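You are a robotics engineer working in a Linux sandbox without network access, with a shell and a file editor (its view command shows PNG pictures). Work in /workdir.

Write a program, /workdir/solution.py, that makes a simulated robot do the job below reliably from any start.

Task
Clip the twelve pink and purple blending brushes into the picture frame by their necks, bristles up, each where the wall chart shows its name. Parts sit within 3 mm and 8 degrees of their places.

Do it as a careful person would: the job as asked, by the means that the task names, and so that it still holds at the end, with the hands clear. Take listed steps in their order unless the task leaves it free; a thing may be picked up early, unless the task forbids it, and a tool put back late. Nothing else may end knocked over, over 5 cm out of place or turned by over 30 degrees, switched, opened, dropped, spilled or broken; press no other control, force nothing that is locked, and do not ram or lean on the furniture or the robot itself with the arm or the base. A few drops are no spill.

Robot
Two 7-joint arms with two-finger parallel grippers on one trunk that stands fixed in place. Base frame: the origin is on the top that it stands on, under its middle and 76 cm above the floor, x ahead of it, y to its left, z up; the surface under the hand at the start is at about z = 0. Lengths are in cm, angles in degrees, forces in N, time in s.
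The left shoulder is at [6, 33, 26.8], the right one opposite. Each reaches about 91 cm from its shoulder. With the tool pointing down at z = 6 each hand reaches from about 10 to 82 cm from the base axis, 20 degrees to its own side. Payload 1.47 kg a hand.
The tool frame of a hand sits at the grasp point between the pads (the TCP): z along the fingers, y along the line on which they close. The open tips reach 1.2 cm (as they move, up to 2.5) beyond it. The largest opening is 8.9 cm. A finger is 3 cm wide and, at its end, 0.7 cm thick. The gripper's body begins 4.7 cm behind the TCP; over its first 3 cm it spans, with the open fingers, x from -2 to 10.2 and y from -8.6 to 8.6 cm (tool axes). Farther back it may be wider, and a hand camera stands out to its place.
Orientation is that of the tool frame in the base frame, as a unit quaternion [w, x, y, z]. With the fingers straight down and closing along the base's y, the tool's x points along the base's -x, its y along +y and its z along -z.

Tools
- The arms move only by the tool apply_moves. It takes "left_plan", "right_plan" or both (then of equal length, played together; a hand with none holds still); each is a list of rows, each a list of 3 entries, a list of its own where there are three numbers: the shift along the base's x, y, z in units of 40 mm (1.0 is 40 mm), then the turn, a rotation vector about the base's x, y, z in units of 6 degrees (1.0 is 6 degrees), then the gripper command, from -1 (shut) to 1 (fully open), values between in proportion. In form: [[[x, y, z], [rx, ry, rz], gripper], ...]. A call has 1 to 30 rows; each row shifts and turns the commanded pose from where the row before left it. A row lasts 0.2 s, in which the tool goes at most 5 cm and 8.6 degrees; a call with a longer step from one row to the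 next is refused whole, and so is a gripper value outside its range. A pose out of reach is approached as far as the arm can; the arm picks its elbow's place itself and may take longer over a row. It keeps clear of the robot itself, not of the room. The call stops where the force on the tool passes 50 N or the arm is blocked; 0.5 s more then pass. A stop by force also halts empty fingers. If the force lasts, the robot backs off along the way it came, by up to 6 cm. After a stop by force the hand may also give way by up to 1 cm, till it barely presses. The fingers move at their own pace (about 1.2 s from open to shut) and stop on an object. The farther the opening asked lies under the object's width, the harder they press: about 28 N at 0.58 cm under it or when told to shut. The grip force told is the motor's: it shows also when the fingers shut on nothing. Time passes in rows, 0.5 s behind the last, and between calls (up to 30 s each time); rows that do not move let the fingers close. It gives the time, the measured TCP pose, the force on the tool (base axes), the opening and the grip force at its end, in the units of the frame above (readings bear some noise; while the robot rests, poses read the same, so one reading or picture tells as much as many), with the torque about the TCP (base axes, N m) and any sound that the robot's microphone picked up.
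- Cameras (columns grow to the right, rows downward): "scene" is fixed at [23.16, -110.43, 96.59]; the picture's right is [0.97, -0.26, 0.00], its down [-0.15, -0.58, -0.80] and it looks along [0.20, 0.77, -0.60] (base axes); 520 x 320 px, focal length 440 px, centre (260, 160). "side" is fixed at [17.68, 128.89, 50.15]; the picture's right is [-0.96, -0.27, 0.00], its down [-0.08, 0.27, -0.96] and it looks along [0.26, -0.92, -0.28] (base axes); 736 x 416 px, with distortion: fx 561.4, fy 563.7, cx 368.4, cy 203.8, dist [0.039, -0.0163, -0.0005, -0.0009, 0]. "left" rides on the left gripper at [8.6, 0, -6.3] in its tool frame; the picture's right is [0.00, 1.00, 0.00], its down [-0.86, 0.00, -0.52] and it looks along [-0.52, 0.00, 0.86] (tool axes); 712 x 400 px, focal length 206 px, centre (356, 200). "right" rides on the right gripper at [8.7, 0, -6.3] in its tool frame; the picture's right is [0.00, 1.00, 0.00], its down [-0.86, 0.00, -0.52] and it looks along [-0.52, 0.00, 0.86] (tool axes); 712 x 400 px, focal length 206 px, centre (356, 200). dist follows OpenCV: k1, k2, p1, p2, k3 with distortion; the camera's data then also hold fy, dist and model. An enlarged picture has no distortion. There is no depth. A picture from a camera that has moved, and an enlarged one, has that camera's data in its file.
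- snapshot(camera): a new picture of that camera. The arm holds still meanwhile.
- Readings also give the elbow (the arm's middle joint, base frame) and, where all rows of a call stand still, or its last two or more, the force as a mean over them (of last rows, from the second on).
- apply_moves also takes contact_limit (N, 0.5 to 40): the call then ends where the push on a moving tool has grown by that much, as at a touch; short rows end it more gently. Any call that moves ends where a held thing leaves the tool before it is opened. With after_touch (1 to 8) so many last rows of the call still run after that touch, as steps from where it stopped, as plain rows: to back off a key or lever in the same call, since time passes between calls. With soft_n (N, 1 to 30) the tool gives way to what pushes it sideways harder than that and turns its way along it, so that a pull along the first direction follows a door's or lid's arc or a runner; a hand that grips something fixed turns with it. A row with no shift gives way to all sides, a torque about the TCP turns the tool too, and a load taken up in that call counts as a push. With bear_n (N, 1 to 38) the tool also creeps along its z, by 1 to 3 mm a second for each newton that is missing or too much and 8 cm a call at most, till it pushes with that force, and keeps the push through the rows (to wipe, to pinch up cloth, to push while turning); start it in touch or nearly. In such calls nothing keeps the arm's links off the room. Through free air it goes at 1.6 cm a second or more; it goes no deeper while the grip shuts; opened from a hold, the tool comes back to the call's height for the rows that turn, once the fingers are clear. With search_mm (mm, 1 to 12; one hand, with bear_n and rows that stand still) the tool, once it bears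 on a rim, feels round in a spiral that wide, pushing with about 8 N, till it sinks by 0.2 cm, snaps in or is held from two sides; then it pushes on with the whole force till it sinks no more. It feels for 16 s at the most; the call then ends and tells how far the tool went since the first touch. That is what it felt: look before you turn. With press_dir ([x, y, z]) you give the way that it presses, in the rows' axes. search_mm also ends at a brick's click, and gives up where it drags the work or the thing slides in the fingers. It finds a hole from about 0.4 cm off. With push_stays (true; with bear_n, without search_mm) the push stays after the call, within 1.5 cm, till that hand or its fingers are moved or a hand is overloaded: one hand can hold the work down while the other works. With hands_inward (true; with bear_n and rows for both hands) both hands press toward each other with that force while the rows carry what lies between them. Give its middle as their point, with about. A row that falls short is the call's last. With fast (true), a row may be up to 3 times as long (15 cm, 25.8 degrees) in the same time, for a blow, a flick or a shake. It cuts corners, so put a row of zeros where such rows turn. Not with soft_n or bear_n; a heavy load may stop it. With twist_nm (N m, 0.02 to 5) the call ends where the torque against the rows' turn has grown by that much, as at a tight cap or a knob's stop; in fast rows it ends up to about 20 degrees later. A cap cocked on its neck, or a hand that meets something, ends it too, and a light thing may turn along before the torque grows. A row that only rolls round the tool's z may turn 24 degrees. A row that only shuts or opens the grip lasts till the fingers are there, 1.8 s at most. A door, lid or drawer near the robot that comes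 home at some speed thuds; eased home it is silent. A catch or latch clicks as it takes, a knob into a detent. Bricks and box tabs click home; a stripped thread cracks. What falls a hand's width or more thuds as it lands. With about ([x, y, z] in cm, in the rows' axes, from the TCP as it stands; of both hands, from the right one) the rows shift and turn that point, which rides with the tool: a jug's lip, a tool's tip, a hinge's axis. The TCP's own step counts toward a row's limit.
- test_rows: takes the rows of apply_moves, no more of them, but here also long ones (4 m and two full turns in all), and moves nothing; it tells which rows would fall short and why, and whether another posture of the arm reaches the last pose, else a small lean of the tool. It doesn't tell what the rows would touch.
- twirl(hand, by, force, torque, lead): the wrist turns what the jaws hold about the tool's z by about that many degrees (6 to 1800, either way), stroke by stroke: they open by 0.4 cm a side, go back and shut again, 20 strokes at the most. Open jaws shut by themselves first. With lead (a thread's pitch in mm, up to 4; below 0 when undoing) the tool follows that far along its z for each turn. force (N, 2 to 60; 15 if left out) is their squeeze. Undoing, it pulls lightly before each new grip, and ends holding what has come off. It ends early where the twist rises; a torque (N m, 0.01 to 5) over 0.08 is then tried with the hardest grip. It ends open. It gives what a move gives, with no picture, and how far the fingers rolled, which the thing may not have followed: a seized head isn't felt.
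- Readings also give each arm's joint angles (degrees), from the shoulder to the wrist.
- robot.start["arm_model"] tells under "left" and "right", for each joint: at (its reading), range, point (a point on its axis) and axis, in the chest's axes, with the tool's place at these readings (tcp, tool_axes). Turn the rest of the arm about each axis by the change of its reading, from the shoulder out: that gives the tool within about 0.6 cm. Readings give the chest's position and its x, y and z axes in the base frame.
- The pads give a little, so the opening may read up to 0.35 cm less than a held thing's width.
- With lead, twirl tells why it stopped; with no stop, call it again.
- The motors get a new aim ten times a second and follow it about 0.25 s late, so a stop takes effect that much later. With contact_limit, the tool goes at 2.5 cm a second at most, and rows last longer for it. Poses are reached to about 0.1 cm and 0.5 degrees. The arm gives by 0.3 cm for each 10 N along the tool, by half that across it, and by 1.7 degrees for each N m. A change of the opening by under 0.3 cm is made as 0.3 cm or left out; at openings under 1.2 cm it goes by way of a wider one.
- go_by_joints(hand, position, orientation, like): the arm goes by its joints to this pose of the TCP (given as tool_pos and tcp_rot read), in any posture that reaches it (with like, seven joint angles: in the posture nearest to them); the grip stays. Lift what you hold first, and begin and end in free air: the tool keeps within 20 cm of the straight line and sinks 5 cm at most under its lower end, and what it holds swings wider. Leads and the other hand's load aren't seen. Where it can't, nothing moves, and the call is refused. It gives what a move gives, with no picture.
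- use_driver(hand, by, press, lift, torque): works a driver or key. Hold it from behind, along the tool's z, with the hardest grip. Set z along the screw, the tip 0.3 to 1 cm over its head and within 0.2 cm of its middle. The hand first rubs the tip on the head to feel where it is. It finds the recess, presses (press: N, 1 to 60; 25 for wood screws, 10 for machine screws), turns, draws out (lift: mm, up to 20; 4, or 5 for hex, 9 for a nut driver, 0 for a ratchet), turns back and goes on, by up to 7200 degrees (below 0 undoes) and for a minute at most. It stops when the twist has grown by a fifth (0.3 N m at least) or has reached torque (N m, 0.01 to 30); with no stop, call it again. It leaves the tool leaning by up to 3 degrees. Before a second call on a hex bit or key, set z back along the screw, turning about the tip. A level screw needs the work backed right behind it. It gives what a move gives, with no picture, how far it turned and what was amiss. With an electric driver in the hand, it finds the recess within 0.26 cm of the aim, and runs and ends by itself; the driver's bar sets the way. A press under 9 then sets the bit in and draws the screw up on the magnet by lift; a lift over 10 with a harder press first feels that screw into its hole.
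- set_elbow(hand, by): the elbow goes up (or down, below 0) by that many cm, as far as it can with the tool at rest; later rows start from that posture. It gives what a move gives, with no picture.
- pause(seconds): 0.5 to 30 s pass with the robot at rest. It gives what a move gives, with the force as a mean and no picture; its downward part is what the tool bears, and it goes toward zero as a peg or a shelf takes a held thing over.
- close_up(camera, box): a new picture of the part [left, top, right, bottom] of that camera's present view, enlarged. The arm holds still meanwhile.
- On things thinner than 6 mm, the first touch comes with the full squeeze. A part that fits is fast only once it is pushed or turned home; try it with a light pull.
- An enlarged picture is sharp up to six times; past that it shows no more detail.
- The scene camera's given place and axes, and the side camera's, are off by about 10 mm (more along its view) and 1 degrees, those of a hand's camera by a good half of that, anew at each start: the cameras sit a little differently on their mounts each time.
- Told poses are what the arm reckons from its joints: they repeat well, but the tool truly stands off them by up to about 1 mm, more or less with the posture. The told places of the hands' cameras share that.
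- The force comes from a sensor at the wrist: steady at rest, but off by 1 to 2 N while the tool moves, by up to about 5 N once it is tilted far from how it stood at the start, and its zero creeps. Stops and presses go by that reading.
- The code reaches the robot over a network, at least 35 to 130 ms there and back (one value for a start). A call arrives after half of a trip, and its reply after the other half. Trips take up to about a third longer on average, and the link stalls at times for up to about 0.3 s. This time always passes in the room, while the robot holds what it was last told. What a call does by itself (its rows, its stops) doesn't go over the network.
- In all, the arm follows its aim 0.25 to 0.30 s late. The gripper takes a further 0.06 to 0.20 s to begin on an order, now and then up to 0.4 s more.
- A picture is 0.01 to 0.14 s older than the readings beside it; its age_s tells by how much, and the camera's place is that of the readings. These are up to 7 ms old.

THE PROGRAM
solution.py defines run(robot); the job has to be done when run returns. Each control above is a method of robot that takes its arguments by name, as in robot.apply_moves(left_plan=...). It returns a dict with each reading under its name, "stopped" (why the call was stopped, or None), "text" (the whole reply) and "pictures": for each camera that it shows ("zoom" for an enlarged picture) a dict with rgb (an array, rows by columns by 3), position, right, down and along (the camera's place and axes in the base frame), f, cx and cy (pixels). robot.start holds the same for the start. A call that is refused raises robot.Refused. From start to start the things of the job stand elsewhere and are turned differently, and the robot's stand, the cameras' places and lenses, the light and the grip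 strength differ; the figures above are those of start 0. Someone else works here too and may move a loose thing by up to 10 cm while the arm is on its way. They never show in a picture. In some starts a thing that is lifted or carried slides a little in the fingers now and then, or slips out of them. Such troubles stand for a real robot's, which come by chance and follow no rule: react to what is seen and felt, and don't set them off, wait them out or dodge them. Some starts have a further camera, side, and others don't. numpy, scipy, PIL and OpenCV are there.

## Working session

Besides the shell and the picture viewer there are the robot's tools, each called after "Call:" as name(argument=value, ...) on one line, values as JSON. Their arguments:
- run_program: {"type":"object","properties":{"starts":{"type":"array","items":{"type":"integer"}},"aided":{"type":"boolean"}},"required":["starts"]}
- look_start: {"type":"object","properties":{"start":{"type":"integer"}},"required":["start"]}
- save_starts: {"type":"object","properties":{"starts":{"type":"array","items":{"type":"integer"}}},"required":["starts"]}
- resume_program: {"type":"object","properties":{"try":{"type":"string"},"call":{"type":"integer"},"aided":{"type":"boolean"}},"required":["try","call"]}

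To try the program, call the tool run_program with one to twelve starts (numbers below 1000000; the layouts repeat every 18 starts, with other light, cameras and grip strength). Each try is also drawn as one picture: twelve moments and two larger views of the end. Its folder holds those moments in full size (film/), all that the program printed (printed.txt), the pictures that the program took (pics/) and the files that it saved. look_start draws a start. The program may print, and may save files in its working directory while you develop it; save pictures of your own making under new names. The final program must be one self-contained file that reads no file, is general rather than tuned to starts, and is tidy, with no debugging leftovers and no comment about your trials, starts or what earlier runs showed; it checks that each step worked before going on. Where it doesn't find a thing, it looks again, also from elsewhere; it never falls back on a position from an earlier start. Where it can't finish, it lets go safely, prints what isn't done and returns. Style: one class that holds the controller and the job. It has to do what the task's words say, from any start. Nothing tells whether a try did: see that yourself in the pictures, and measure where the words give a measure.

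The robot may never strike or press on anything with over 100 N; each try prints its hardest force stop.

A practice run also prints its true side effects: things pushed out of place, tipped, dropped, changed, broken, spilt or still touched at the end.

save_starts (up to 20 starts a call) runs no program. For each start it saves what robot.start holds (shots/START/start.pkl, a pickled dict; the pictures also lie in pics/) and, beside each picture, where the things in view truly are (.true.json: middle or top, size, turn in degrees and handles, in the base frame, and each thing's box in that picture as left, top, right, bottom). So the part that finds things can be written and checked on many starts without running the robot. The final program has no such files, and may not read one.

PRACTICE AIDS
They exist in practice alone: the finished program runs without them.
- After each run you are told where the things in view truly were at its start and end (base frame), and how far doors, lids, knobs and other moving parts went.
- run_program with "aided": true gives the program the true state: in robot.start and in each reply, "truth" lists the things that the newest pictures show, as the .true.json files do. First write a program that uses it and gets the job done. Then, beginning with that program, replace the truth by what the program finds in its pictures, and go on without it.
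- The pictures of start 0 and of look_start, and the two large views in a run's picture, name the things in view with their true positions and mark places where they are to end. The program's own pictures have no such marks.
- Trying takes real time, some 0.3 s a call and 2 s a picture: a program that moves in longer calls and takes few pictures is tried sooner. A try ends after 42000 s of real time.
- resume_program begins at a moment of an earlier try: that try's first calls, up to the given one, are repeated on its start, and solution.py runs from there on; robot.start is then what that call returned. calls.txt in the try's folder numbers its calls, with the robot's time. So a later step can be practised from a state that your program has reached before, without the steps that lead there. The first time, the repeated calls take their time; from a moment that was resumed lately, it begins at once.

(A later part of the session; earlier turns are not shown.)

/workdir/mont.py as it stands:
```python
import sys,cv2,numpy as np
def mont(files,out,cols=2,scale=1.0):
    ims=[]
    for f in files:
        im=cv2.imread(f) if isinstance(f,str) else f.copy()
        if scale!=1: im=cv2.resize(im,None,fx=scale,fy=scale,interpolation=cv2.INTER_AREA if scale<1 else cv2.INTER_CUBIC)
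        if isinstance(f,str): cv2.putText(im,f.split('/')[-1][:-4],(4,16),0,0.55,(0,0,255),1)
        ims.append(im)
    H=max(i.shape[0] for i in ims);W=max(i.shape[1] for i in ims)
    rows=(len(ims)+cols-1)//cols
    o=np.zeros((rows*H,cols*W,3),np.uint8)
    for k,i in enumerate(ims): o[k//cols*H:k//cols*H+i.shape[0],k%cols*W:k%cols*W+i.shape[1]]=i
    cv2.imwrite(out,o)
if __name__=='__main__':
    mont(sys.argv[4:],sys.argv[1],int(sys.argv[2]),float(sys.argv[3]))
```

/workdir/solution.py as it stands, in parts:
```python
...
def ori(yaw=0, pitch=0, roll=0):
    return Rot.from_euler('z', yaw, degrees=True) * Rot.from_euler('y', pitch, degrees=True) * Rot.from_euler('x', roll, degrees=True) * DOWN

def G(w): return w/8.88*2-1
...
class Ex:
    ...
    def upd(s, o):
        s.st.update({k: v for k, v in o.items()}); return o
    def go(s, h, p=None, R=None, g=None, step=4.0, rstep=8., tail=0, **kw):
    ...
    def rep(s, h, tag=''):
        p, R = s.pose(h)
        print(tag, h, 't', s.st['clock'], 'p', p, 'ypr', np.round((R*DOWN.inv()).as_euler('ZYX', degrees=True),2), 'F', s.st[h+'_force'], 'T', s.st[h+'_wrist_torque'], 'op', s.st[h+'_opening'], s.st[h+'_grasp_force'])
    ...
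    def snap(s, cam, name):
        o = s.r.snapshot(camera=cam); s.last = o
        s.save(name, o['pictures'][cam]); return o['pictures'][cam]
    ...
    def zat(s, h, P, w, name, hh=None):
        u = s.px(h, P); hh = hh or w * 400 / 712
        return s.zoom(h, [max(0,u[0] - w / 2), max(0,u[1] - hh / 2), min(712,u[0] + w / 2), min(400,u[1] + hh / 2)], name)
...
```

View /workdir/tmp/m.png

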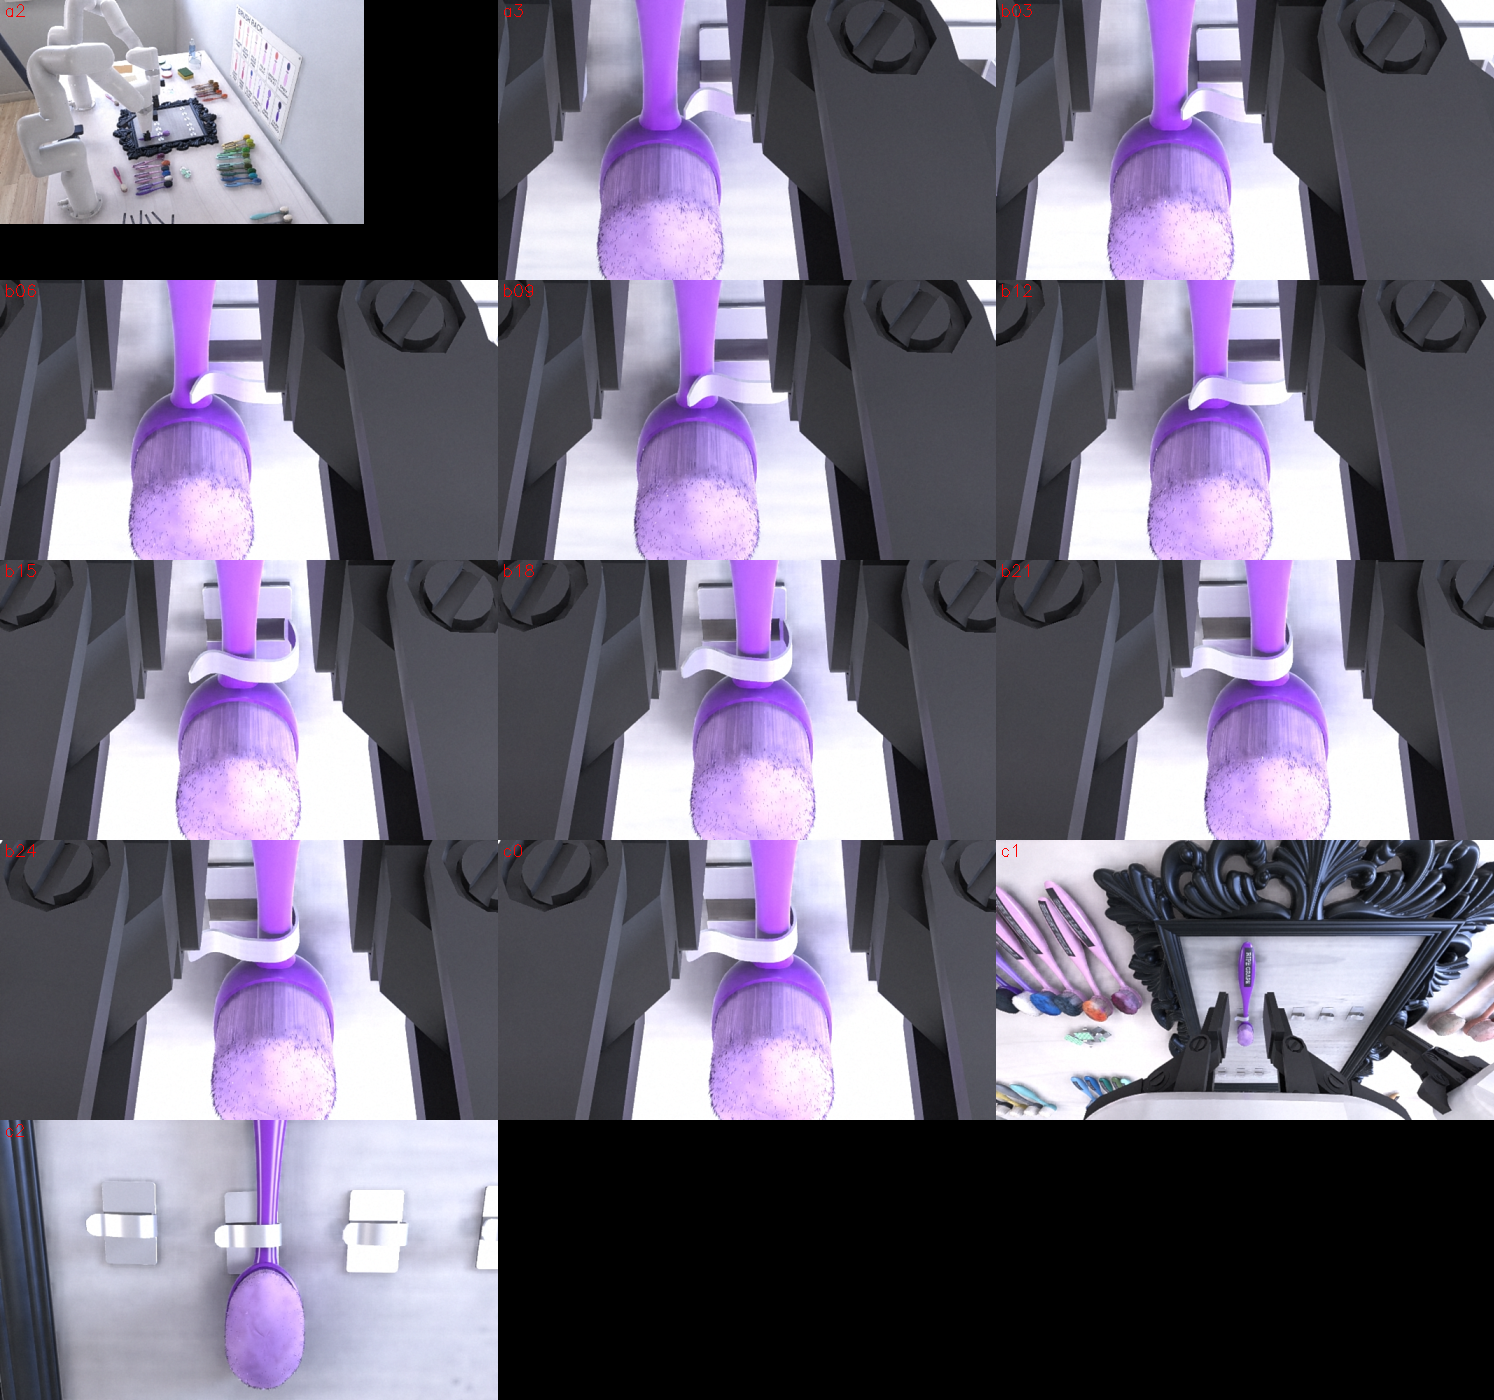

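```bash
cd /workdir; cat base.txt > solution.py; cat >> solution.py <<'EOF'
def run(robot):
    e = Ex(robot); h='right'
    e.go('left', [48, 19.3, 9], ori(roll=-20), g=-1)
    e.go('left', [48, 19.0, 3], step=0.3, contact_limit=3)
    o=e.go('left', tail=4, bear_n=25, push_stays=True, press_dir=[0,0,-1]); e.rep('left')
    e.go(h,[49,-5,8],ori(),g=G(0.6))
    def probe(p,d,tag):
        e.go(h,p,ori())
        e.go(h,np.array(p)+d,step=0.1,contact_limit=2.5); e.rep(h,tag)
        e.go(h,p,ori())
    for dz in (0.12,0.3,0.5,0.7,0.9):
        probe([49,-7.0,3.38+dz],[0,-2.9,0],'-y %.2f'%dz)
    e.go(h,[49,-7,6]); 
    for y in (-7.9,-8.1,-8.3,-8.5,-8.8,-9.2):
        probe([49,y,4.8],[0,0,-1.6],'top %.2f'%y)
    e.go(h,[49,-7,6]); e.go(h,[33,-3,6])
    for dz in (0.12,0.5,0.8):
        probe([32,-3,3.38+dz],[-2.5,0,0],'-x %.2f'%dz)
    e.go(h,[33,-3,6]); e.go(h,[58.2,-4.3,6])
    for dz in (0.25,0.5,0.8):
        probe([58.2,-4.3,3.38+dz],[2.5,0,0],'+x %.2f'%dz)
    e.go(h,[58.2,-4.3,6])
    for p in ([56,-5,9],[56,2,9],[56,8,9]):
        e.go(h,p,ori(0,0),g=1); e.snap(h,'a%d'%p[1]); print([(t['name'],t['centre'],t.get('axis'),t.get('pivot')) for t in e.last['truth'] if 'brush' not in t['name']])
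    e.go(h,[58,-6,6],ori(0,15),g=1)
    e.zat(h,[55.7,-7,1.5],200,'b0')
    e.go(h,[40,-8.0,7],ori(0,-20),g=1)
    e.zat(h,[57,-8,1.5],80,'b1')
    e.go(h,[40,-8,20],ori())
    e.go('left',[48,19,12]); e.go('left',[56,12,9],ori(),g=1);  e.snap('left','a12'); print([(t['name'],t['centre'],t.get('axis'),t.get('pivot')) for t in e.last['truth'] if 'brush' not in t['name']])
    e.go('left',[43,34,10],ori(0,25)); e.zat('left',[37,34,1],330,'b2')
EOF
```

```text
(no output)
```

Call:
run_program(starts=[0], aided=true)

```text
start 0: the program ran to its end; ended at 108 s after 77 calls; force stops 0; side effects: none; picture: runs/008_start0/film.png
truly, at the start (base frame, cm): blending brush middle [37.4, 35.5, 1.2], turned -1.0 degrees; blending brush middle [37.8, 31.9, 1.2], turned 8.0 degrees; blending brush middle [36.6, 27.6, 1.2], turned -11.0 degrees; blending brush middle [32.5, -17.9, 1.2], turned 9.0 degrees; blending brush middle [33.7, -21.0, 1.2], turned -5.0 degrees; blending brush middle [32.8, -24.4, 1.2], turned -1.0 degrees; blending brush middle [20.8, 33.1, 1.2], turned -66.0 degrees; blending brush middle [19.6, -24.1, 1.2], turned -77.0 degrees; blending brush middle [32.6, -27.3, 1.2], turned 1.0 degrees; blending brush middle [32.9, -30.3, 1.2], turned 5.0 degrees; blending brush middle [37.8, -38.5, 1.2], turned 14.0 degrees; blending brush middle [32.2, -32.9, 1.2], turned 4.0 degrees; sixth lower clip tongue middle [40.4, -5.7, 1.6], turned to -0.0 degrees (shut 0.0, open 28.0); first lower clip tongue middle [40.4, 13.4, 1.6], turned to -0.0 degrees (shut 0.0, open 28.0); fifth lower clip tongue middle [40.7, -2.1, 1.6], turned to -0.0 degrees (shut 0.0, open 28.0); loose clip tongue middle [45.7, -25.5, 0.7], turned to -0.0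 degrees (shut 0.0, open 28.0)
truly, at the end (base frame, cm): blending brush middle [37.4, 35.5, 1.2], turned -1.0 degrees; blending brush middle [37.8, 31.9, 1.2], turned 8.0 degrees; blending brush middle [36.6, 27.6, 1.2], turned -11.0 degrees; blending brush middle [32.5, -17.9, 1.2], turned 9.0 degrees; blending brush middle [33.7, -21.0, 1.2], turned -5.0 degrees; blending brush middle [32.8, -24.4, 1.2], turned -1.0 degrees; blending brush middle [20.8, 33.1, 1.2], turned -66.0 degrees; blending brush middle [19.6, -24.1, 1.2], turned -77.0 degrees; blending brush middle [32.6, -27.3, 1.2], turned 1.0 degrees; blending brush middle [32.9, -30.3, 1.2], turned 5.0 degrees; blending brush middle [37.8, -38.5, 1.2], turned 14.0 degrees; blending brush middle [32.2, -32.9, 1.2], turned 4.0 degrees; blending brush middle [37.1, 39.2, 1.2], turned -1.0 degrees; backing paper middle [50.7, 33.4, 0.1], its own corners [[49.6, 34.3, 0.3], [49.5, 32.7, 0.3], [51.9, 32.5, 0.1], [52.0, 34.0, 0.1]], 100% lying open; backing paper middle [50.9, 35.9, 0.1], its own corners [[50.2, 37.1, 0.2], [49.4, 35.8, 0.2], [51.5, 34.6, 0.2], [52.3, 35.9, 0.2]], 100% lying open; backing paper middle [53.2, 34.0, 0.1], its own corners [[52.0, 33.4, 0.1], [53.3, 32.6, 0.1], [54.4, 34.7, 0.4], [53.1, 35.4, 0.4]], 100% lying open
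truly, parts that move: sixth lower clip tongue turns from 0 (shut) to 28 (open) degrees: -0 at the start, -0 to -0 on the way, -0 at the end; first lower clip tongue turns from 0 (shut) to 28 (open) degrees: -0 at the start, -0 to -0 on the way, -0 at the end; fifth lower clip tongue turns from 0 (shut) to 28 (open) degrees: -0 at the start, -0 to -0 on the way, -0 at the end; loose clip tongue turns from 0 (shut) to 28 (open) degrees: -0 at the start, -0 to -0 on the way, -0 at the end; first upper clip tongue turns from 0 (shut) to 28 (open) degrees: -0 at the start, -0 to -0 on the way, -0 at the end; second upper clip tongue turns from 0 (shut) to 28 (open) degrees: -0 at the start, -0 to -0 on the way, -0 at the end; second lower clip tongue turns from 0 (shut) to 28 (open) degrees: -0 at the start, -0 to -0 on the way, -0 at the end; sixth upper clip tongue turns from 0 (shut) to 28 (open) degrees: -0 at the start, -0 to -0 on the way, -0 at the end
 hand): the force on the tool changed by as muc
-x 0.12 right t 64.8 p [31.36 -2.99  3.49] ypr [0.   0.   0.11] F [0.6, 0.1, 0.3] T [-0.01, -0.01, 0.01] op 0.52 0.0
STOP stopped in row 12 (right hand): the force on the tool changed by as mu
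-x 0.50 right t 69.3 p [31.01 -3.02  3.95] ypr [0.   0.11 0.11] F [0.2, 0.1, 0.2] T [-0.01, 0.02, 0.01] op 0.52 0.0
STOP stopped in row 19 (right hand): the force on the tool changed by as mu
-x 0.80 right t 75.1 p [30.46 -2.98  4.24] ypr [0.   0.11 0.11] F [-0.1, 0.1, 0.0] T [0.01, -0.02, 0.01] op 0.52 0.1
STOP stopped in row 9 (right hand): the force on the tool changed by as muc
+x 0.25 right t 81.8 p [58.88 -4.33  3.65] ypr [0.   0.   0.11] F [0.0, 0.3, 0.2] T [-0.02, 0.0, 0.0] op 0.52 0.1
STOP stopped in row 11 (right hand): the force on the tool changed by as mu
+x 0.50 right t 86.2 p [59.16 -4.29  3.93] ypr [0.   0.   0.11] F [-0.2, 0.5, 0.4] T [-0.06, -0.02, -0.01] op 0.52 0.0
STOP stopped in row 18 (right hand): the force on the tool changed by as mu
+x 0.80 right t 91.8 p [59.71 -4.36  4.18] ypr [0.   0.   0.11] F [0.0, 0.2, 0.2] T [-0.03, 0.0, 0.01] op 0.52 0.1
[('sixth upper clip tongue', [55.9, -6.4, 1.7], [-1.0, 0.01, 0.0], [55.9, -5.7, 1.1]), ('fifth upper clip tongue', [56.1, -2.7, 1.7], [-1.0, 0.02, 0.0], [56.1, -2.1, 1.1]), ('first upper clip tongue', [56.0, 14.3, 1.6], [-1.0, -0.04, 0.0], [55.9, 14.9, 1.0]), ('fourth upper clip tongue', [56.0, 0.7, 1.6], [-1.0, 0.03, 0.0], [56.0, 1.4, 1.1])]
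[('fourth upper clip tongue', [56.0, 0.7, 1.6], [-1.0, 0.03, 0.0], [56.0, 1.4, 1.1]), ('third upper clip tongue', [56.0, 5.4, 1.6], [-1.0, 0.0, 0.0], [56.0, 6.0, 1.1]), ('fifth upper clip tongue', [56.1, -2.7, 1.7], [-1.0, 0.02, 0.0], [56.1, -2.1, 1.1]), ('first upper clip tongue', [56.0, 14.3, 1.6], [-1.0, -0.04, 0.0], [55.9, 14.9, 1.0])]
[('second upper clip tongue', [56.0, 9.8, 1.6], [-1.0, -0.02, 0.0], [56.0, 10.5, 1.1]), ('third upper clip tongue', [56.0, 5.4, 1.6], [-1.0, 0.0, 0.0], [56.0, 6.0, 1.1]), ('first upper clip tongue', [56.0, 14.3, 1.6], [-1.0, -0.04, 0.0], [55.9, 14.9, 1.0]), ('first lower clip tongue', [40.6, 13.3, 1.6], [-1.0, 0.01, 0.0], [40.6, 14.0, 1.0])]
[('first upper clip tongue', [56.0, 14.3, 1.6], [-1.0, -0.04, 0.0], [55.9, 14.9, 1.1]), ('second upper clip tongue', [56.0, 9.8, 1.6], [-1.0, -0.02, 0.0], [56.0, 10.5, 1.1]), ('third upper clip tongue', [56.0, 5.4, 1.6], [-1.0, 0.0, 0.0], [56.0, 6.0, 1.1]), ('fourth upper clip tongue', [56.0, 0.7, 1.6], [-1.0, 0.03, 0.0], [56.0, 1.4, 1.1])]
```

```bash
cd /workdir; cat runs/008_start0/printed.txt | cut -c1-500 | sed 's/STOP.*/STOP/' ; python3 mont.py tmp/m.png 2 1 $(find runs/008_start0 -maxdepth 1 -name 'b*.png' | sort)
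```

```text
STOP
 left t 7.6 p [48.14 19.02  3.93] ypr [ -0.32  -0.17 -20.28] F [-6.6, 2.8, 25.2] T [-0.05, 0.23, -0.05] op 0.0 21.8
STOP
-y 0.12 right t 12.9 p [48.97 -7.64  3.57] ypr [0.   0.11 0.23] F [0.5, 1.6, -0.4] T [0.06, 0.02, -0.01] op 0.52 0.0
STOP
-y 0.30 right t 17.1 p [48.96 -7.78  3.83] ypr [0.   0.23 0.23] F [-0.8, 0.3, 2.0] T [-0.02, 0.02, 0.0] op 0.52 0.1
STOP
-y 0.50 right t 22.1 p [49.02 -8.2   4.03] ypr [0.12 0.23 0.23] F [-0.4, 0.4, 2.0] T [-0.01, 0.03, 0.01] op 0.52 0.2
STOP
-y 0.70 right t 27.8 p [48.96 -8.54  4.2 ] ypr [0.   0.23 0.11] F [0.3, -0.2, 0.7] T [0.04, 0.04, 0.01] op 0.52 0.1
STOP
-y 0.90 right t 34.5 p [48.95 -8.95  4.42] ypr [0.   0.23 0.11] F [-0.5, 0.1, 0.8] T [0.01, -0.04, 0.0] op 0.52 0.0
STOP
top -7.90 right t 39.6 p [48.97 -7.91  3.88] ypr [0.11 0.23 0.11] F [0.0, -0.1, 0.0] T [0.02, 0.0, 0.0] op 0.52 0.1
STOP
top -8.10 right t 43.7 p [48.94 -8.05  3.95] ypr [0.11 0.23 0.11] F [0.1, -0.1, -0.2] T [0.05, 0.02, 0.01] op 0.52 0.0
STOP
top -8.30 right t 47.8 p [49.01 -8.26  4.04] ypr [0.11 0.23 0.11] F [0.1, 0.2, 0.2] T [0.0, 0.01, 0.01] op 0.52 0.1
STOP
top -8.50 right t 51.7 p [49.03 -8.45  4.15] ypr [0.   0.23 0.11] F [0.4, 0.1, 0.2] T [0.0, 0.06, 0.01] op 0.52 0.0
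STOP
top -8.80 right t 55.2 p [48.99 -8.78  4.3 ] ypr [0.11 0.23 0.11] F [0.0, 0.4, 0.2] T [-0.02, -0.01, 0.01] op 0.52 0.0
STOP
top -9.20 right t 58.4 p [48.98 -9.22  4.47] ypr [0.   0.23 0.11] F [-0.3, -0.1, 0.2] T [0.02, -0.05, 0.01] op 0.52 0.0
STOP
-x 0.12 right t 64.8 p [31.36 -2.99  3.49] ypr [0.   0.   0.11] F [0.6, 0.1, 0.3] T [-0.01, -0.01, 0.01] op 0.52 0.0
STOP
-x 0.50 right t 69.3 p [31.01 -3.02  3.95] ypr [0.   0.11 0.11] F [0.2, 0.1, 0.2] T [-0.01, 0.02, 0.01] op 0.52 0.0
STOP
-x 0.80 right t 75.1 p [30.46 -2.98  4.24] ypr [0.   0.11 0.11] F [-0.1, 0.1, 0.0] T [0.01, -0.02, 0.01] op 0.52 0.1
STOP
+x 0.25 right t 81.8 p [58.88 -4.33  3.65] ypr [0.   0.   0.11] F [0.0, 0.3, 0.2] T [-0.02, 0.0, 0.0] op 0.52 0.1
STOP
+x 0.50 right t 86.2 p [59.16 -4.29  3.93] ypr [0.   0.   0.11] F [-0.2, 0.5, 0.4] T [-0.06, -0.02, -0.01] op 0.52 0.0
STOP
+x 0.80 right t 91.8 p [59.71 -4.36  4.18] ypr [0.   0.   0.11] F [0.0, 0.2, 0.2] T [-0.03, 0.0, 0.01] op 0.52 0.1
[('sixth upper clip tongue', [55.9, -6.4, 1.7], [-1.0, 0.01, 0.0], [55.9, -5.7, 1.1]), ('fifth upper clip tongue', [56.1, -2.7, 1.7], [-1.0, 0.02, 0.0], [56.1, -2.1, 1.1]), ('first upper clip tongue', [56.0, 14.3, 1.6], [-1.0, -0.04, 0.0], [55.9, 14.9, 1.0]), ('fourth upper clip tongue', [56.0, 0.7, 1.6], [-1.0, 0.03, 0.0], [56.0, 1.4, 1.1])]
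[('fourth upper clip tongue', [56.0, 0.7, 1.6], [-1.0, 0.03, 0.0], [56.0, 1.4, 1.1]), ('third upper clip tongue', [56.0, 5.4, 1.6], [-1.0, 0.0, 0.0], [56.0, 6.0, 1.1]), ('fifth upper clip tongue', [56.1, -2.7, 1.7], [-1.0, 0.02, 0.0], [56.1, -2.1, 1.1]), ('first upper clip tongue', [56.0, 14.3, 1.6], [-1.0, -0.04, 0.0], [55.9, 14.9, 1.0])]
[('second upper clip tongue', [56.0, 9.8, 1.6], [-1.0, -0.02, 0.0], [56.0, 10.5, 1.1]), ('third upper clip tongue', [56.0, 5.4, 1.6], [-1.0, 0.0, 0.0], [56.0, 6.0, 1.1]), ('first upper clip tongue', [56.0, 14.3, 1.6], [-1.0, -0.04, 0.0], [55.9, 14.9, 1.0]), ('first lower clip tongue', [40.6, 13.3, 1.6], [-1.0, 0.01, 0.0], [40.6, 14.0, 1.0])]
[('first upper clip tongue', [56.0, 14.3, 1.6], [-1.0, -0.04, 0.0], [55.9, 14.9, 1.1]), ('second upper clip tongue', [56.0, 9.8, 1.6], [-1.0, -0.02, 0.0], [56.0, 10.5, 1.1]), ('third upper clip tongue', [56.0, 5.4, 1.6], [-1.0, 0.0, 0.0], [56.0, 6.0, 1.1]), ('fourth upper clip tongue', [56.0, 0.7, 1.6], [-1.0, 0.03, 0.0], [56.0, 1.4, 1.1])]
```

View /workdir/tmp/m.png

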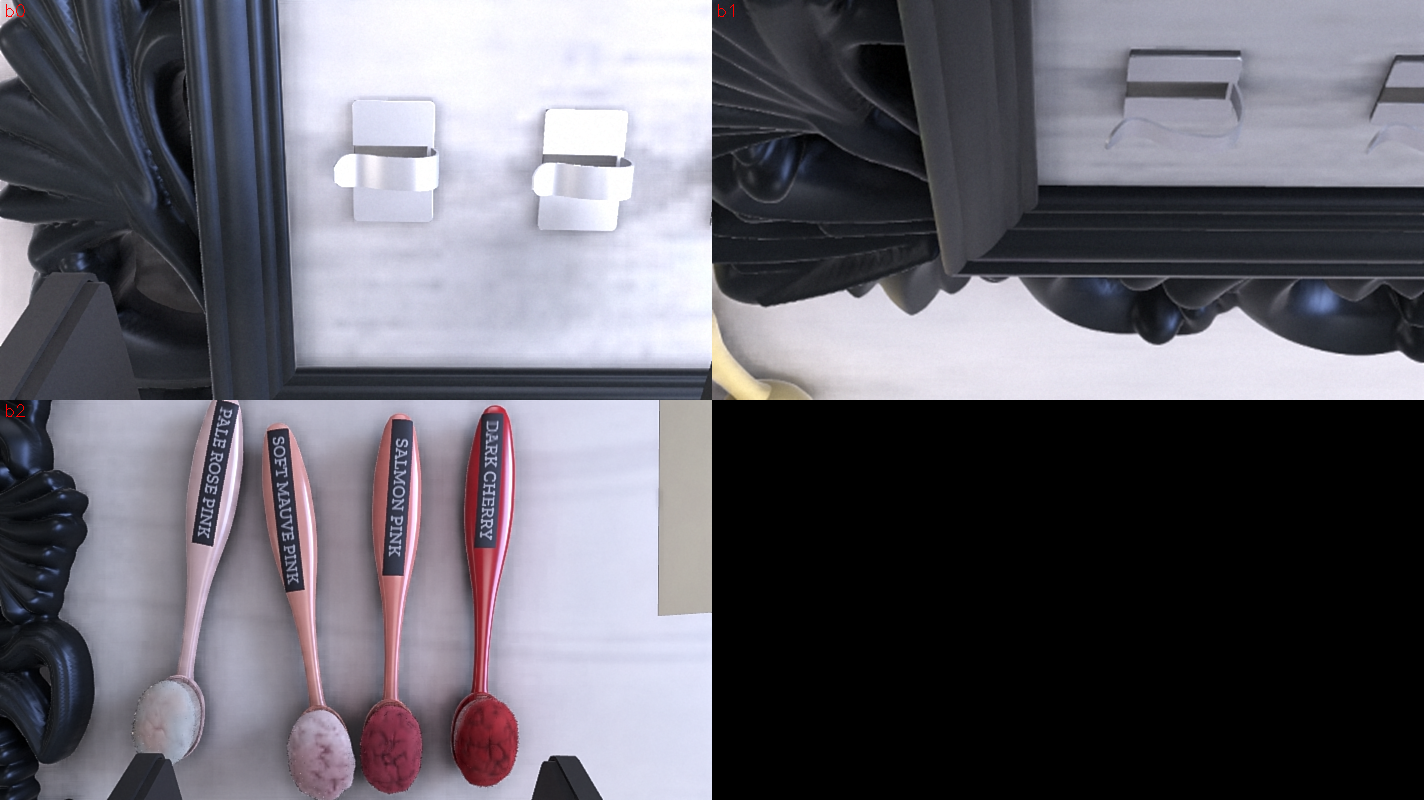

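```bash
cd /workdir; cat base.txt > solution.py; cat >> solution.py <<'EOF'
def quat(R):
    q=R.as_quat(); return [float(q[3]),float(q[0]),float(q[1]),float(q[2])]
def run(robot):
    e = Ex(robot)
    B=[t for t in robot.start['truth'] if t['name']=='blending brush']
    lone=sorted(B,key=lambda t:t['centre'][0])[:2]+[min(B,key=lambda t:t['centre'][1] if t['centre'][0]>25 else 0)]
    for b in lone:
        h='left' if b['centre'][1]>0 else 'right'
        a=np.radians(b['yaw']); u=np.array([np.cos(a),np.sin(a),0]); c=np.array(b['centre'])-3.5*u; c[2]=2.65
        print('BRUSH',b['centre'],b['yaw'],h,c)
        p0,R0=e.cmd[h]
        for yaw in (b['yaw'],b['yaw']+180):
            R=ori(yaw); rv=(R*R0.inv()).as_rotvec(degrees=True)
            rows=[[list((c+[0,0,8]-p0)/4),list(rv/6),-0.3],[[0,0,-2],[0,0,0],-0.3]]
            o=robot.test_rows(**{h+'_plan':rows}); print(yaw,{k:v for k,v in o.items() if k not in('truth',)})
        try:
            e.go(h,g=G(3))
            o=e.upd(robot.go_by_joints(hand=h,position=list(c+[0,0,8]),orientation=quat(ori(b['yaw'])))); e.cmd[h]=(c+[0,0,8],ori(b['yaw']))
            e.rep(h,'byjoints'); print(o[h+'_joint angles'],o['stopped'])
            o=e.go(h,c+[0,0,0.5],step=1); e.rep(h,'down'); print(o[h+'_joint angles'])
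            e.snap('scene','s%d'%lone.index(b))
            e.go(h,c+[0,0,8])
            o=e.upd(robot.go_by_joints(hand=h,position=list(p0),orientation=quat(R0))); e.cmd[h]=(p0,R0)
            e.rep(h,'back'); print(o[h+'_joint angles'],o['stopped'])
        except robot.Refused as x: print('REFUSED',x)
EOF
```

```text
(no output)
```

Call:
run_program(starts=[0,8,11], aided=true)

```text
start 0: the program ran to its end; ended at 21 s after 20 calls; force stops 0; side effects: none; picture: runs/009_start0/film.png
truly, at the start (base frame, cm): blending brush middle [37.4, 35.5, 1.2], turned -1.0 degrees; blending brush middle [37.8, 31.9, 1.2], turned 8.0 degrees; blending brush middle [36.6, 27.6, 1.2], turned -11.0 degrees; blending brush middle [32.5, -17.9, 1.2], turned 9.0 degrees; blending brush middle [33.7, -21.0, 1.2], turned -5.0 degrees; blending brush middle [32.8, -24.4, 1.2], turned -1.0 degrees; blending brush middle [20.8, 33.1, 1.2], turned -66.0 degrees; blending brush middle [19.6, -24.1, 1.2], turned -77.0 degrees; blending brush middle [32.6, -27.3, 1.2], turned 1.0 degrees; blending brush middle [32.9, -30.3, 1.2], turned 5.0 degrees; blending brush middle [37.8, -38.5, 1.2], turned 14.0 degrees; blending brush middle [32.2, -32.9, 1.2], turned 4.0 degrees; sixth lower clip tongue middle [40.4, -5.7, 1.6], turned to -0.0 degrees (shut 0.0, open 28.0); first lower clip tongue middle [40.4, 13.4, 1.6], turned to -0.0 degrees (shut 0.0, open 28.0); fifth lower clip tongue middle [40.7, -2.1, 1.6], turned to -0.0 degrees (shut 0.0, open 28.0); loose clip tongue middle [45.7, -25.5, 0.7], turned to -0.0 degrees (shut 0.0, open 28.0)
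truly, at the end (base frame, cm): blending brush middle [37.4, 35.5, 1.2], turned -1.0 degrees; blending brush middle [37.8, 31.9, 1.2], turned 8.0 degrees; blending brush middle [36.6, 27.6, 1.2], turned -11.0 degrees; blending brush middle [32.5, -17.9, 1.2], turned 9.0 degrees; blending brush middle [33.7, -21.0, 1.2], turned -5.0 degrees; blending brush middle [32.8, -24.4, 1.2], turned -1.0 degrees; blending brush middle [20.8, 33.1, 1.2], turned -66.0 degrees; blending brush middle [19.6, -24.1, 1.2], turned -77.0 degrees; blending brush middle [32.6, -27.3, 1.2], turned 1.0 degrees; blending brush middle [32.9, -30.3, 1.2], turned 5.0 degrees; blending brush middle [37.8, -38.5, 1.2], turned 14.0 degrees; blending brush middle [32.2, -32.9, 1.2], turned 4.0 degrees; sixth lower clip tongue middle [40.4, -5.7, 1.6], turned to -0.0 degrees (shut 0.0, open 28.0); first lower clip tongue middle [40.4, 13.4, 1.6], turned to -0.0 degrees (shut 0.0, open 28.0); fifth lower clip tongue middle [40.7, -2.1, 1.6], turned to -0.0 degrees (shut 0.0, open 28.0); loose clip tongue middle [45.7, -25.5, 0.7], turned to -0.0 degrees (shut 0.0, open 28.0)
truly, parts that move: sixth lower clip tongue turns from 0 (shut) to 28 (open) degrees: -0 at the start, -0 to -0 on the way, -0 at the end; first lower clip tongue turns from 0 (shut) to 28 (open) degrees: -0 at the start, -0 to -0 on the way, -0 at the end; fifth lower clip tongue turns from 0 (shut) to 28 (open) degrees: -0 at the start, -0 to -0 on the way, -0 at the end; loose clip tongue turns from 0 (shut) to 28 (open) degrees: -0 at the start, -0 to -0 on the way, -0 at the end
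 [ 18.74 -20.71  10.6 ] ypr [-77.02   0.07   0.09] F [-0.2, 0.3, -0.1] T [-0.03, -0.03, 0.0] op 2.96 0.0
[55.3, -64.5, -16.6, 181.1, -16.8, 63.3, -47.3] None
down right t 7.5 p [ 18.77 -20.71   3.07] ypr [-76.93   0.     0.  ] F [0.2, -0.1, -0.1] T [0.02, 0.02, 0.0] op 2.96 0.1
[86.9, -79.3, -81.0, 181.0, -81.2, 79.2, -15.1]
back right t 11.0 p [ 44.09 -14.06  26.73] ypr [-0.    0.23 -0.11] F [0.2, -0.1, -0.1] T [0.03, 0.01, 0.01] op 2.96 0.2
[131.0, -71.6, -61.9, 114.8, -60.3, 106.0, -105.2] None
BRUSH [20.8, 33.1, 1.2] -66.0 left [19.38 36.3   2.65]
-66.0 {'stopped': None, 'text': 'left hand would fall short: row 1, 2 (row 1: joint 2, 7 at its end (1 is at the shoulder); short by 5.2 cm and 11.0 degrees; no clear posture reaches the last pose from here; it does with the tool turned by [-12.0, 27.0, 0.0] degrees about the base axes)', 'left hand would fall short': 'row 1, 2 (row 1: joint 2, 7 at its end (1 is at the shoulder); short by 5.2 cm and 11.0 degrees; no clear posture reaches the last pose from here; it does with the tool turned by [-12.0, 27.0, 0.0] degrees about the base axes)', 'pictures': {}}
114.0 {'stopped': None, 'text': "left hand would fall short: row 1, 2 (row 1: the arm would meet the robot's body; short by 3.1 cm and 12.0 degrees; no clear posture reaches the last pose from here; it does with the tool turned by [-12.0, 27.0, 0.0] degrees about the base axes)", 'left hand would fall short': "row 1, 2 (row 1: the arm would meet the robot's body; short by 3.1 cm and 12.0 degrees; no clear posture reaches the last pose from here; it does with the tool turned by [-12.0, 27.0, 0.0] degrees about the base axes)", 'pictures': {}}
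REFUSED it found no way there; nothing moved
BRUSH [37.8, -38.5, 1.2] 14.0 right [ 34.4  -39.35   2.65]
14.0 {'stopped': None, 'text': 'every row is in reach', 'every row is in reach': '', 'pictures': {}}
194.0 {'stopped': None, 'text': 'every row is in reach', 'every row is in reach': '', 'pictures': {}}
byjoints right t 15.6 p [ 34.38 -39.36  10.63] ypr [14.01 -0.34 -0.04] F [0.3, 0.0, 0.1] T [0.01, 0.04, 0.0] op 2.96 0.0
[72.3, -105.4, -69.9, 154.2, -78.8, 112.3, -148.2] None
down right t 17.8 p [ 34.35 -39.34   3.1 ] ypr [14.01 -0.11 -0.01] F [0.3, -0.2, 0.1] T [0.04, 0.05, 0.02] op 2.96 0.1
[64.7, -95.1, -87.7, 157.7, -89.9, 95.5, -151.7]
back right t 20.6 p [ 44.04 -14.01  26.75] ypr [ 0.23  0.   -0.23] F [0.0, 0.2, -0.1] T [-0.01, -0.01, 0.01] op 2.96 0.1
[124.3, -59.5, -65.7, 116.2, -52.2, 95.6, -111.1] None

start 8: the program ran to its end; ended at 19 s after 16 calls; force stops 0; side effects: none; picture: runs/009_start8/film.png
truly, at the start (base frame, cm): blending brush middle [37.4, 35.5, 1.2], turned -1.0 degrees; blending brush middle [37.8, 31.9, 1.2], turned 8.0 degrees; blending brush middle [36.6, 27.6, 1.2], turned -11.0 degrees; blending brush middle [32.5, -17.9, 1.2], turned 9.0 degrees; blending brush middle [33.7, -21.0, 1.2], turned -5.0 degrees; blending brush middle [32.8, -24.4, 1.2], turned -1.0 degrees; blending brush middle [19.4, 39.0, 1.2], turned -32.0 degrees; blending brush middle [18.1, -28.3, 1.2], turned 82.0 degrees; blending brush middle [32.6, -27.3, 1.2], turned 1.0 degrees; blending brush middle [32.9, -30.3, 1.2], turned 5.0 degrees; blending brush middle [38.9, -39.2, 1.2], turned 33.0 degrees; blending brush middle [32.2, -32.9, 1.2], turned 4.0 degrees; sixth lower clip tongue middle [40.4, -5.7, 1.6],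 turned to -0.0 degrees (shut 0.0, open 28.0); fifth lower clip tongue middle [40.7, -2.1, 1.6], turned to -0.0 degrees (shut 0.0, open 28.0); sixth upper clip tongue middle [55.7, -6.3, 1.6], turned to -0.0 degrees (shut 0.0, open 28.0); fourth lower clip tongue middle [40.6, 1.6, 1.6], turned to -0.0 degrees (shut 0.0, open 28.0)
truly, at the end (base frame, cm): blending brush middle [37.4, 35.5, 1.2], turned -1.0 degrees; blending brush middle [37.8, 31.9, 1.2], turned 8.0 degrees; blending brush middle [36.6, 27.6, 1.2], turned -11.0 degrees; blending brush middle [32.5, -17.9, 1.2], turned 9.0 degrees; blending brush middle [33.7, -21.0, 1.2], turned -5.0 degrees; blending brush middle [32.8, -24.4, 1.2], turned -1.0 degrees; blending brush middle [19.4, 39.0, 1.2], turned -32.0 degrees; blending brush middle [18.1, -28.3, 1.2], turned 82.0 degrees; blending brush middle [32.6, -27.3, 1.2], turned 1.0 degrees; blending brush middle [32.9, -30.3, 1.2], turned 5.0 degrees; blending brush middle [38.9, -39.2, 1.2], turned 33.0 degrees; blending brush middle [32.2, -32.9, 1.2], turned 4.0 degrees; sixth lower clip tongue middle [40.4, -5.7, 1.6], turned to -0.0 degrees (shut 0.0, open 28.0); fifth lower clip tongue middle [40.7, -2.1, 1.6], turned to -0.0 degrees (shut 0.0, open 28.0); sixth upper clip tongue middle [55.7, -6.3, 1.6], turned to -0.0 degrees (shut 0.0, open 28.0); fourth lower clip tongue middle [40.6, 1.6, 1.6], turned to -0.0 degrees (shut 0.0, open 28.0)
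truly, parts that move: sixth lower clip tongue turns from 0 (shut) to 28 (open) degrees: -0 at the start, -0 to -0 on the way, -0 at the end; fifth lower clip tongue turns from 0 (shut) to 28 (open) degrees: -0 at the start, -0 to -0 on the way, -0 at the end; sixth upper clip tongue turns from 0 (shut) to 28 (open) degrees: -0 at the start, -0 to -0 on the way, -0 at the end; fourth lower clip tongue turns from 0 (shut) to 28 (open) degrees: -0 at the start, -0 to -0 on the way, -0 at the end
{'stopped': None, 'text': 'right hand would fall short: row 1, 2 (row 1: joint 2, 7 at its end (1 is at the shoulder); short by 5.4 cm and 11.0 degrees; no clear posture reaches the last pose from here)', 'right hand would fall short': 'row 1, 2 (row 1: joint 2, 7 at its end (1 is at the shoulder); short by 5.4 cm and 11.0 degrees; no clear posture reaches the last pose from here)', 'pictures': {}}
262.0 {'stopped': None, 'text': "right hand would fall short: row 1, 2 (row 1: the arm would meet the robot's body; short by 4.6 cm and 11.0 degrees; no clear posture reaches the last pose from here)", 'right hand would fall short': "row 1, 2 (row 1: the arm would meet the robot's body; short by 4.6 cm and 11.0 degrees; no clear posture reaches the last pose from here)", 'pictures': {}}
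REFUSED it found no way there; nothing moved
BRUSH [19.4, 39.0, 1.2] -32.0 left [16.43 40.85  2.65]
-32.0 {'stopped': None, 'text': 'left hand would fall short: row 1, 2 (row 1: joint 2, 7 at its end (1 is at the shoulder); short by 4.1 cm and 4.0 degrees; no clear posture reaches the last pose from here)', 'left hand would fall short': 'row 1, 2 (row 1: joint 2, 7 at its end (1 is at the shoulder); short by 4.1 cm and 4.0 degrees; no clear posture reaches the last pose from here)', 'pictures': {}}
148.0 {'stopped': None, 'text': "left hand would fall short: row 1, 2 (row 1: the arm would meet the robot's body; short by 6.0 cm and 27.0 degrees; no clear posture reaches the last pose from here)", 'left hand would fall short': "row 1, 2 (row 1: the arm would meet the robot's body; short by 6.0 cm and 27.0 degrees; no clear posture reaches the last pose from here)", 'pictures': {}}
REFUSED it found no way there; nothing moved
BRUSH [38.9, -39.2, 1.2] 33.0 right [ 35.96 -41.11   2.65]
33.0 {'stopped': None, 'text': 'every row is in reach', 'every row is in reach': '', 'pictures': {}}
213.0 {'stopped': None, 'text': 'every row is in reach', 'every row is in reach': '', 'pictures': {}}
byjoints right t 11.1 p [ 35.94 -41.11  10.61] ypr [32.88 -0.06  0.22] F [0.0, 0.1, 0.0] T [-0.02, 0.0, 0.0] op 3.08 0.1
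[-89.5, -63.3, 72.5, 152.9, 62.4, 74.1, 84.5] None
down right t 13.4 p [ 35.92 -41.12   3.14] ypr [32.99 -0.07  0.22] F [-0.2, -0.2, 0.0] T [0.02, -0.02, 0.0] op 3.08 0.0
[-95.4, -60.6, 89.5, 154.5, 75.9, 64.1, 80.2]
back right t 19.3 p [45.21 -9.57 26.44] ypr [-0.23  0.23  0.11] F [-0.2, -0.2, 0.1] T [0.04, -0.03, 0.0] op 3.08 0.0
[-44.3, 62.1, 110.9, 109.9, -56.2, 97.8, -106.6] None

start 11: the program ran to its end; ended at 20 s after 16 calls; force stops 0; side effects: none; picture: runs/009_start11/film.png
truly, at the start (base frame, cm): blending brush middle [32.4, 30.5, 1.2], turned -1.0 degrees; blending brush middle [32.8, 26.9, 1.2], turned 8.0 degrees; blending brush middle [31.6, 22.6, 1.2], turned -11.0 degrees; blending brush middle [27.5, -22.9, 1.2], turned 9.0 degrees; blending brush middle [28.7, -26.0, 1.2], turned -5.0 degrees; blending brush middle [27.8, -29.4, 1.2], turned -1.0 degrees; blending brush middle [17.8, 30.8, 1.2], turned -89.0 degrees; blending brush middle [15.1, -35.4, 1.2], turned -94.0 degrees; blending brush middle [27.6, -32.3, 1.2], turned 1.0 degrees; blending brush middle [27.9, -35.3, 1.2], turned 5.0 degrees; blending brush middle [29.3, -42.7, 1.2], turned 20.0 degrees; blending brush middle [27.2, -37.9, 1.2], turned 4.0 degrees; sixth lower clip tongue middle [35.4, -10.7, 1.6], turned to -0.0 degrees (shut 0.0, open 28.0); first lower clip tongue middle [35.4, 8.4, 1.6], turned to -0.0 degrees (shut 0.0, open 28.0); fifth lower clip tongue middle [35.7, -7.1, 1.6], turned to -0.0 degrees (shut 0.0, open 28.0); fourth lower clip tongue middle [35.6, -3.4, 1.6], turned to -0.0 degrees (shut 0.0, open 28.0)
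truly, at the end (base frame, cm): blending brush middle [32.4, 30.5, 1.2], turned -1.0 degrees; blending brush middle [32.8, 26.9, 1.2], turned 8.0 degrees; blending brush middle [31.6, 22.6, 1.2], turned -11.0 degrees; blending brush middle [27.5, -22.9, 1.2], turned 9.0 degrees; blending brush middle [28.7, -26.0, 1.2], turned -5.0 degrees; blending brush middle [27.8, -29.4, 1.2], turned -1.0 degrees; blending brush middle [17.8, 30.8, 1.2], turned -89.0 degrees; blending brush middle [15.1, -35.4, 1.2], turned -94.0 degrees; blending brush middle [27.6, -32.3, 1.2], turned 1.0 degrees; blending brush middle [27.9, -35.3, 1.2], turned 5.0 degrees; blending brush middle [29.3, -42.7, 1.2], turned 20.0 degrees; blending brush middle [27.2, -37.9, 1.2], turned 4.0 degrees; sixth lower clip tongue middle [35.4, -10.7, 1.6], turned to -0.0 degrees (shut 0.0, open 28.0); first lower clip tongue middle [35.4, 8.4, 1.6], turned to -0.0 degrees (shut 0.0, open 28.0); fifth lower clip tongue middle [35.7, -7.1, 1.6], turned to -0.0 degrees (shut 0.0, open 28.0); fourth lower clip tongue middle [35.6, -3.4, 1.6], turned to -0.0 degrees (shut 0.0, open 28.0)
truly, parts that move: sixth lower clip tongue turns from 0 (shut) to 28 (open) degrees: -0 at the start, -0 to -0 on the way, -0 at the end; first lower clip tongue turns from 0 (shut) to 28 (open) degrees: -0 at the start, -0 to -0 on the way, -0 at the end; fifth lower clip tongue turns from 0 (shut) to 28 (open) degrees: -0 at the start, -0 to -0 on the way, -0 at the end; fourth lower clip tongue turns from 0 (shut) to 28 (open) degrees: -0 at the start, -0 to -0 on the way, -0 at the end
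ed': None, 'text': "right hand would fall short: row 1, 2 (row 1: the arm would meet the robot's body; short by 7.9 cm and 21.0 degrees; no clear posture reaches the last pose from here)", 'right hand would fall short': "row 1, 2 (row 1: the arm would meet the robot's body; short by 7.9 cm and 21.0 degrees; no clear posture reaches the last pose from here)", 'pictures': {}}
86.0 {'stopped': None, 'text': 'right hand would fall short: row 1, 2 (row 1: joint 2, 7 at its end (1 is at the shoulder); short by 5.9 cm and 15.0 degrees; no clear posture reaches the last pose from here)', 'right hand would fall short': 'row 1, 2 (row 1: joint 2, 7 at its end (1 is at the shoulder); short by 5.9 cm and 15.0 degrees; no clear posture reaches the last pose from here)', 'pictures': {}}
REFUSED it found no way there; nothing moved
BRUSH [17.8, 30.8, 1.2] -89.0 left [17.74 34.3   2.65]
-89.0 {'stopped': None, 'text': 'left hand would fall short: row 1, 2 (row 1: joint 2, 7 at its end (1 is at the shoulder); short by 7.1 cm and 19.0 degrees; no clear posture reaches the last pose from here)', 'left hand would fall short': 'row 1, 2 (row 1: joint 2, 7 at its end (1 is at the shoulder); short by 7.1 cm and 19.0 degrees; no clear posture reaches the last pose from here)', 'pictures': {}}
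91.0 {'stopped': None, 'text': "left hand would fall short: row 1, 2 (row 1: the arm would meet the robot's body; short by 6.3 cm and 18.0 degrees; no clear posture reaches the last pose from here)", 'left hand would fall short': "row 1, 2 (row 1: the arm would meet the robot's body; short by 6.3 cm and 18.0 degrees; no clear posture reaches the last pose from here)", 'pictures': {}}
REFUSED it found no way there; nothing moved
BRUSH [29.3, -42.7, 1.2] 20.0 right [ 26.01 -43.9    2.65]
20.0 {'stopped': None, 'text': 'every row is in reach', 'every row is in reach': '', 'pictures': {}}
200.0 {'stopped': None, 'text': 'every row is in reach', 'every row is in reach': '', 'pictures': {}}
byjoints right t 10.7 p [ 25.96 -43.92  10.68] ypr [20.15 -0.15  0.21] F [0.1, 0.2, 0.0] T [-0.01, 0.02, -0.01] op 3.05 0.0
[-54.8, -46.8, 31.7, 171.9, 28.5, 53.9, 110.3] None
down right t 12.9 p [ 25.99 -43.87   3.16] ypr [20.15 -0.04  0.23] F [0.0, 0.1, 0.3] T [-0.02, 0.01, -0.01] op 3.05 0.0
[-54.1, -24.0, 36.5, 176.0, 32.0, 27.5, 110.7]
back right t 19.7 p [ 36.45 -14.37  32.89] ypr [ 0.11  0.23 -0.23] F [-0.2, 0.2, 0.1] T [-0.03, -0.03, 0.0] op 3.05 0.2
[50.7, -24.5, -15.4, 123.1, -6.4, 81.0, -142.4] None
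```

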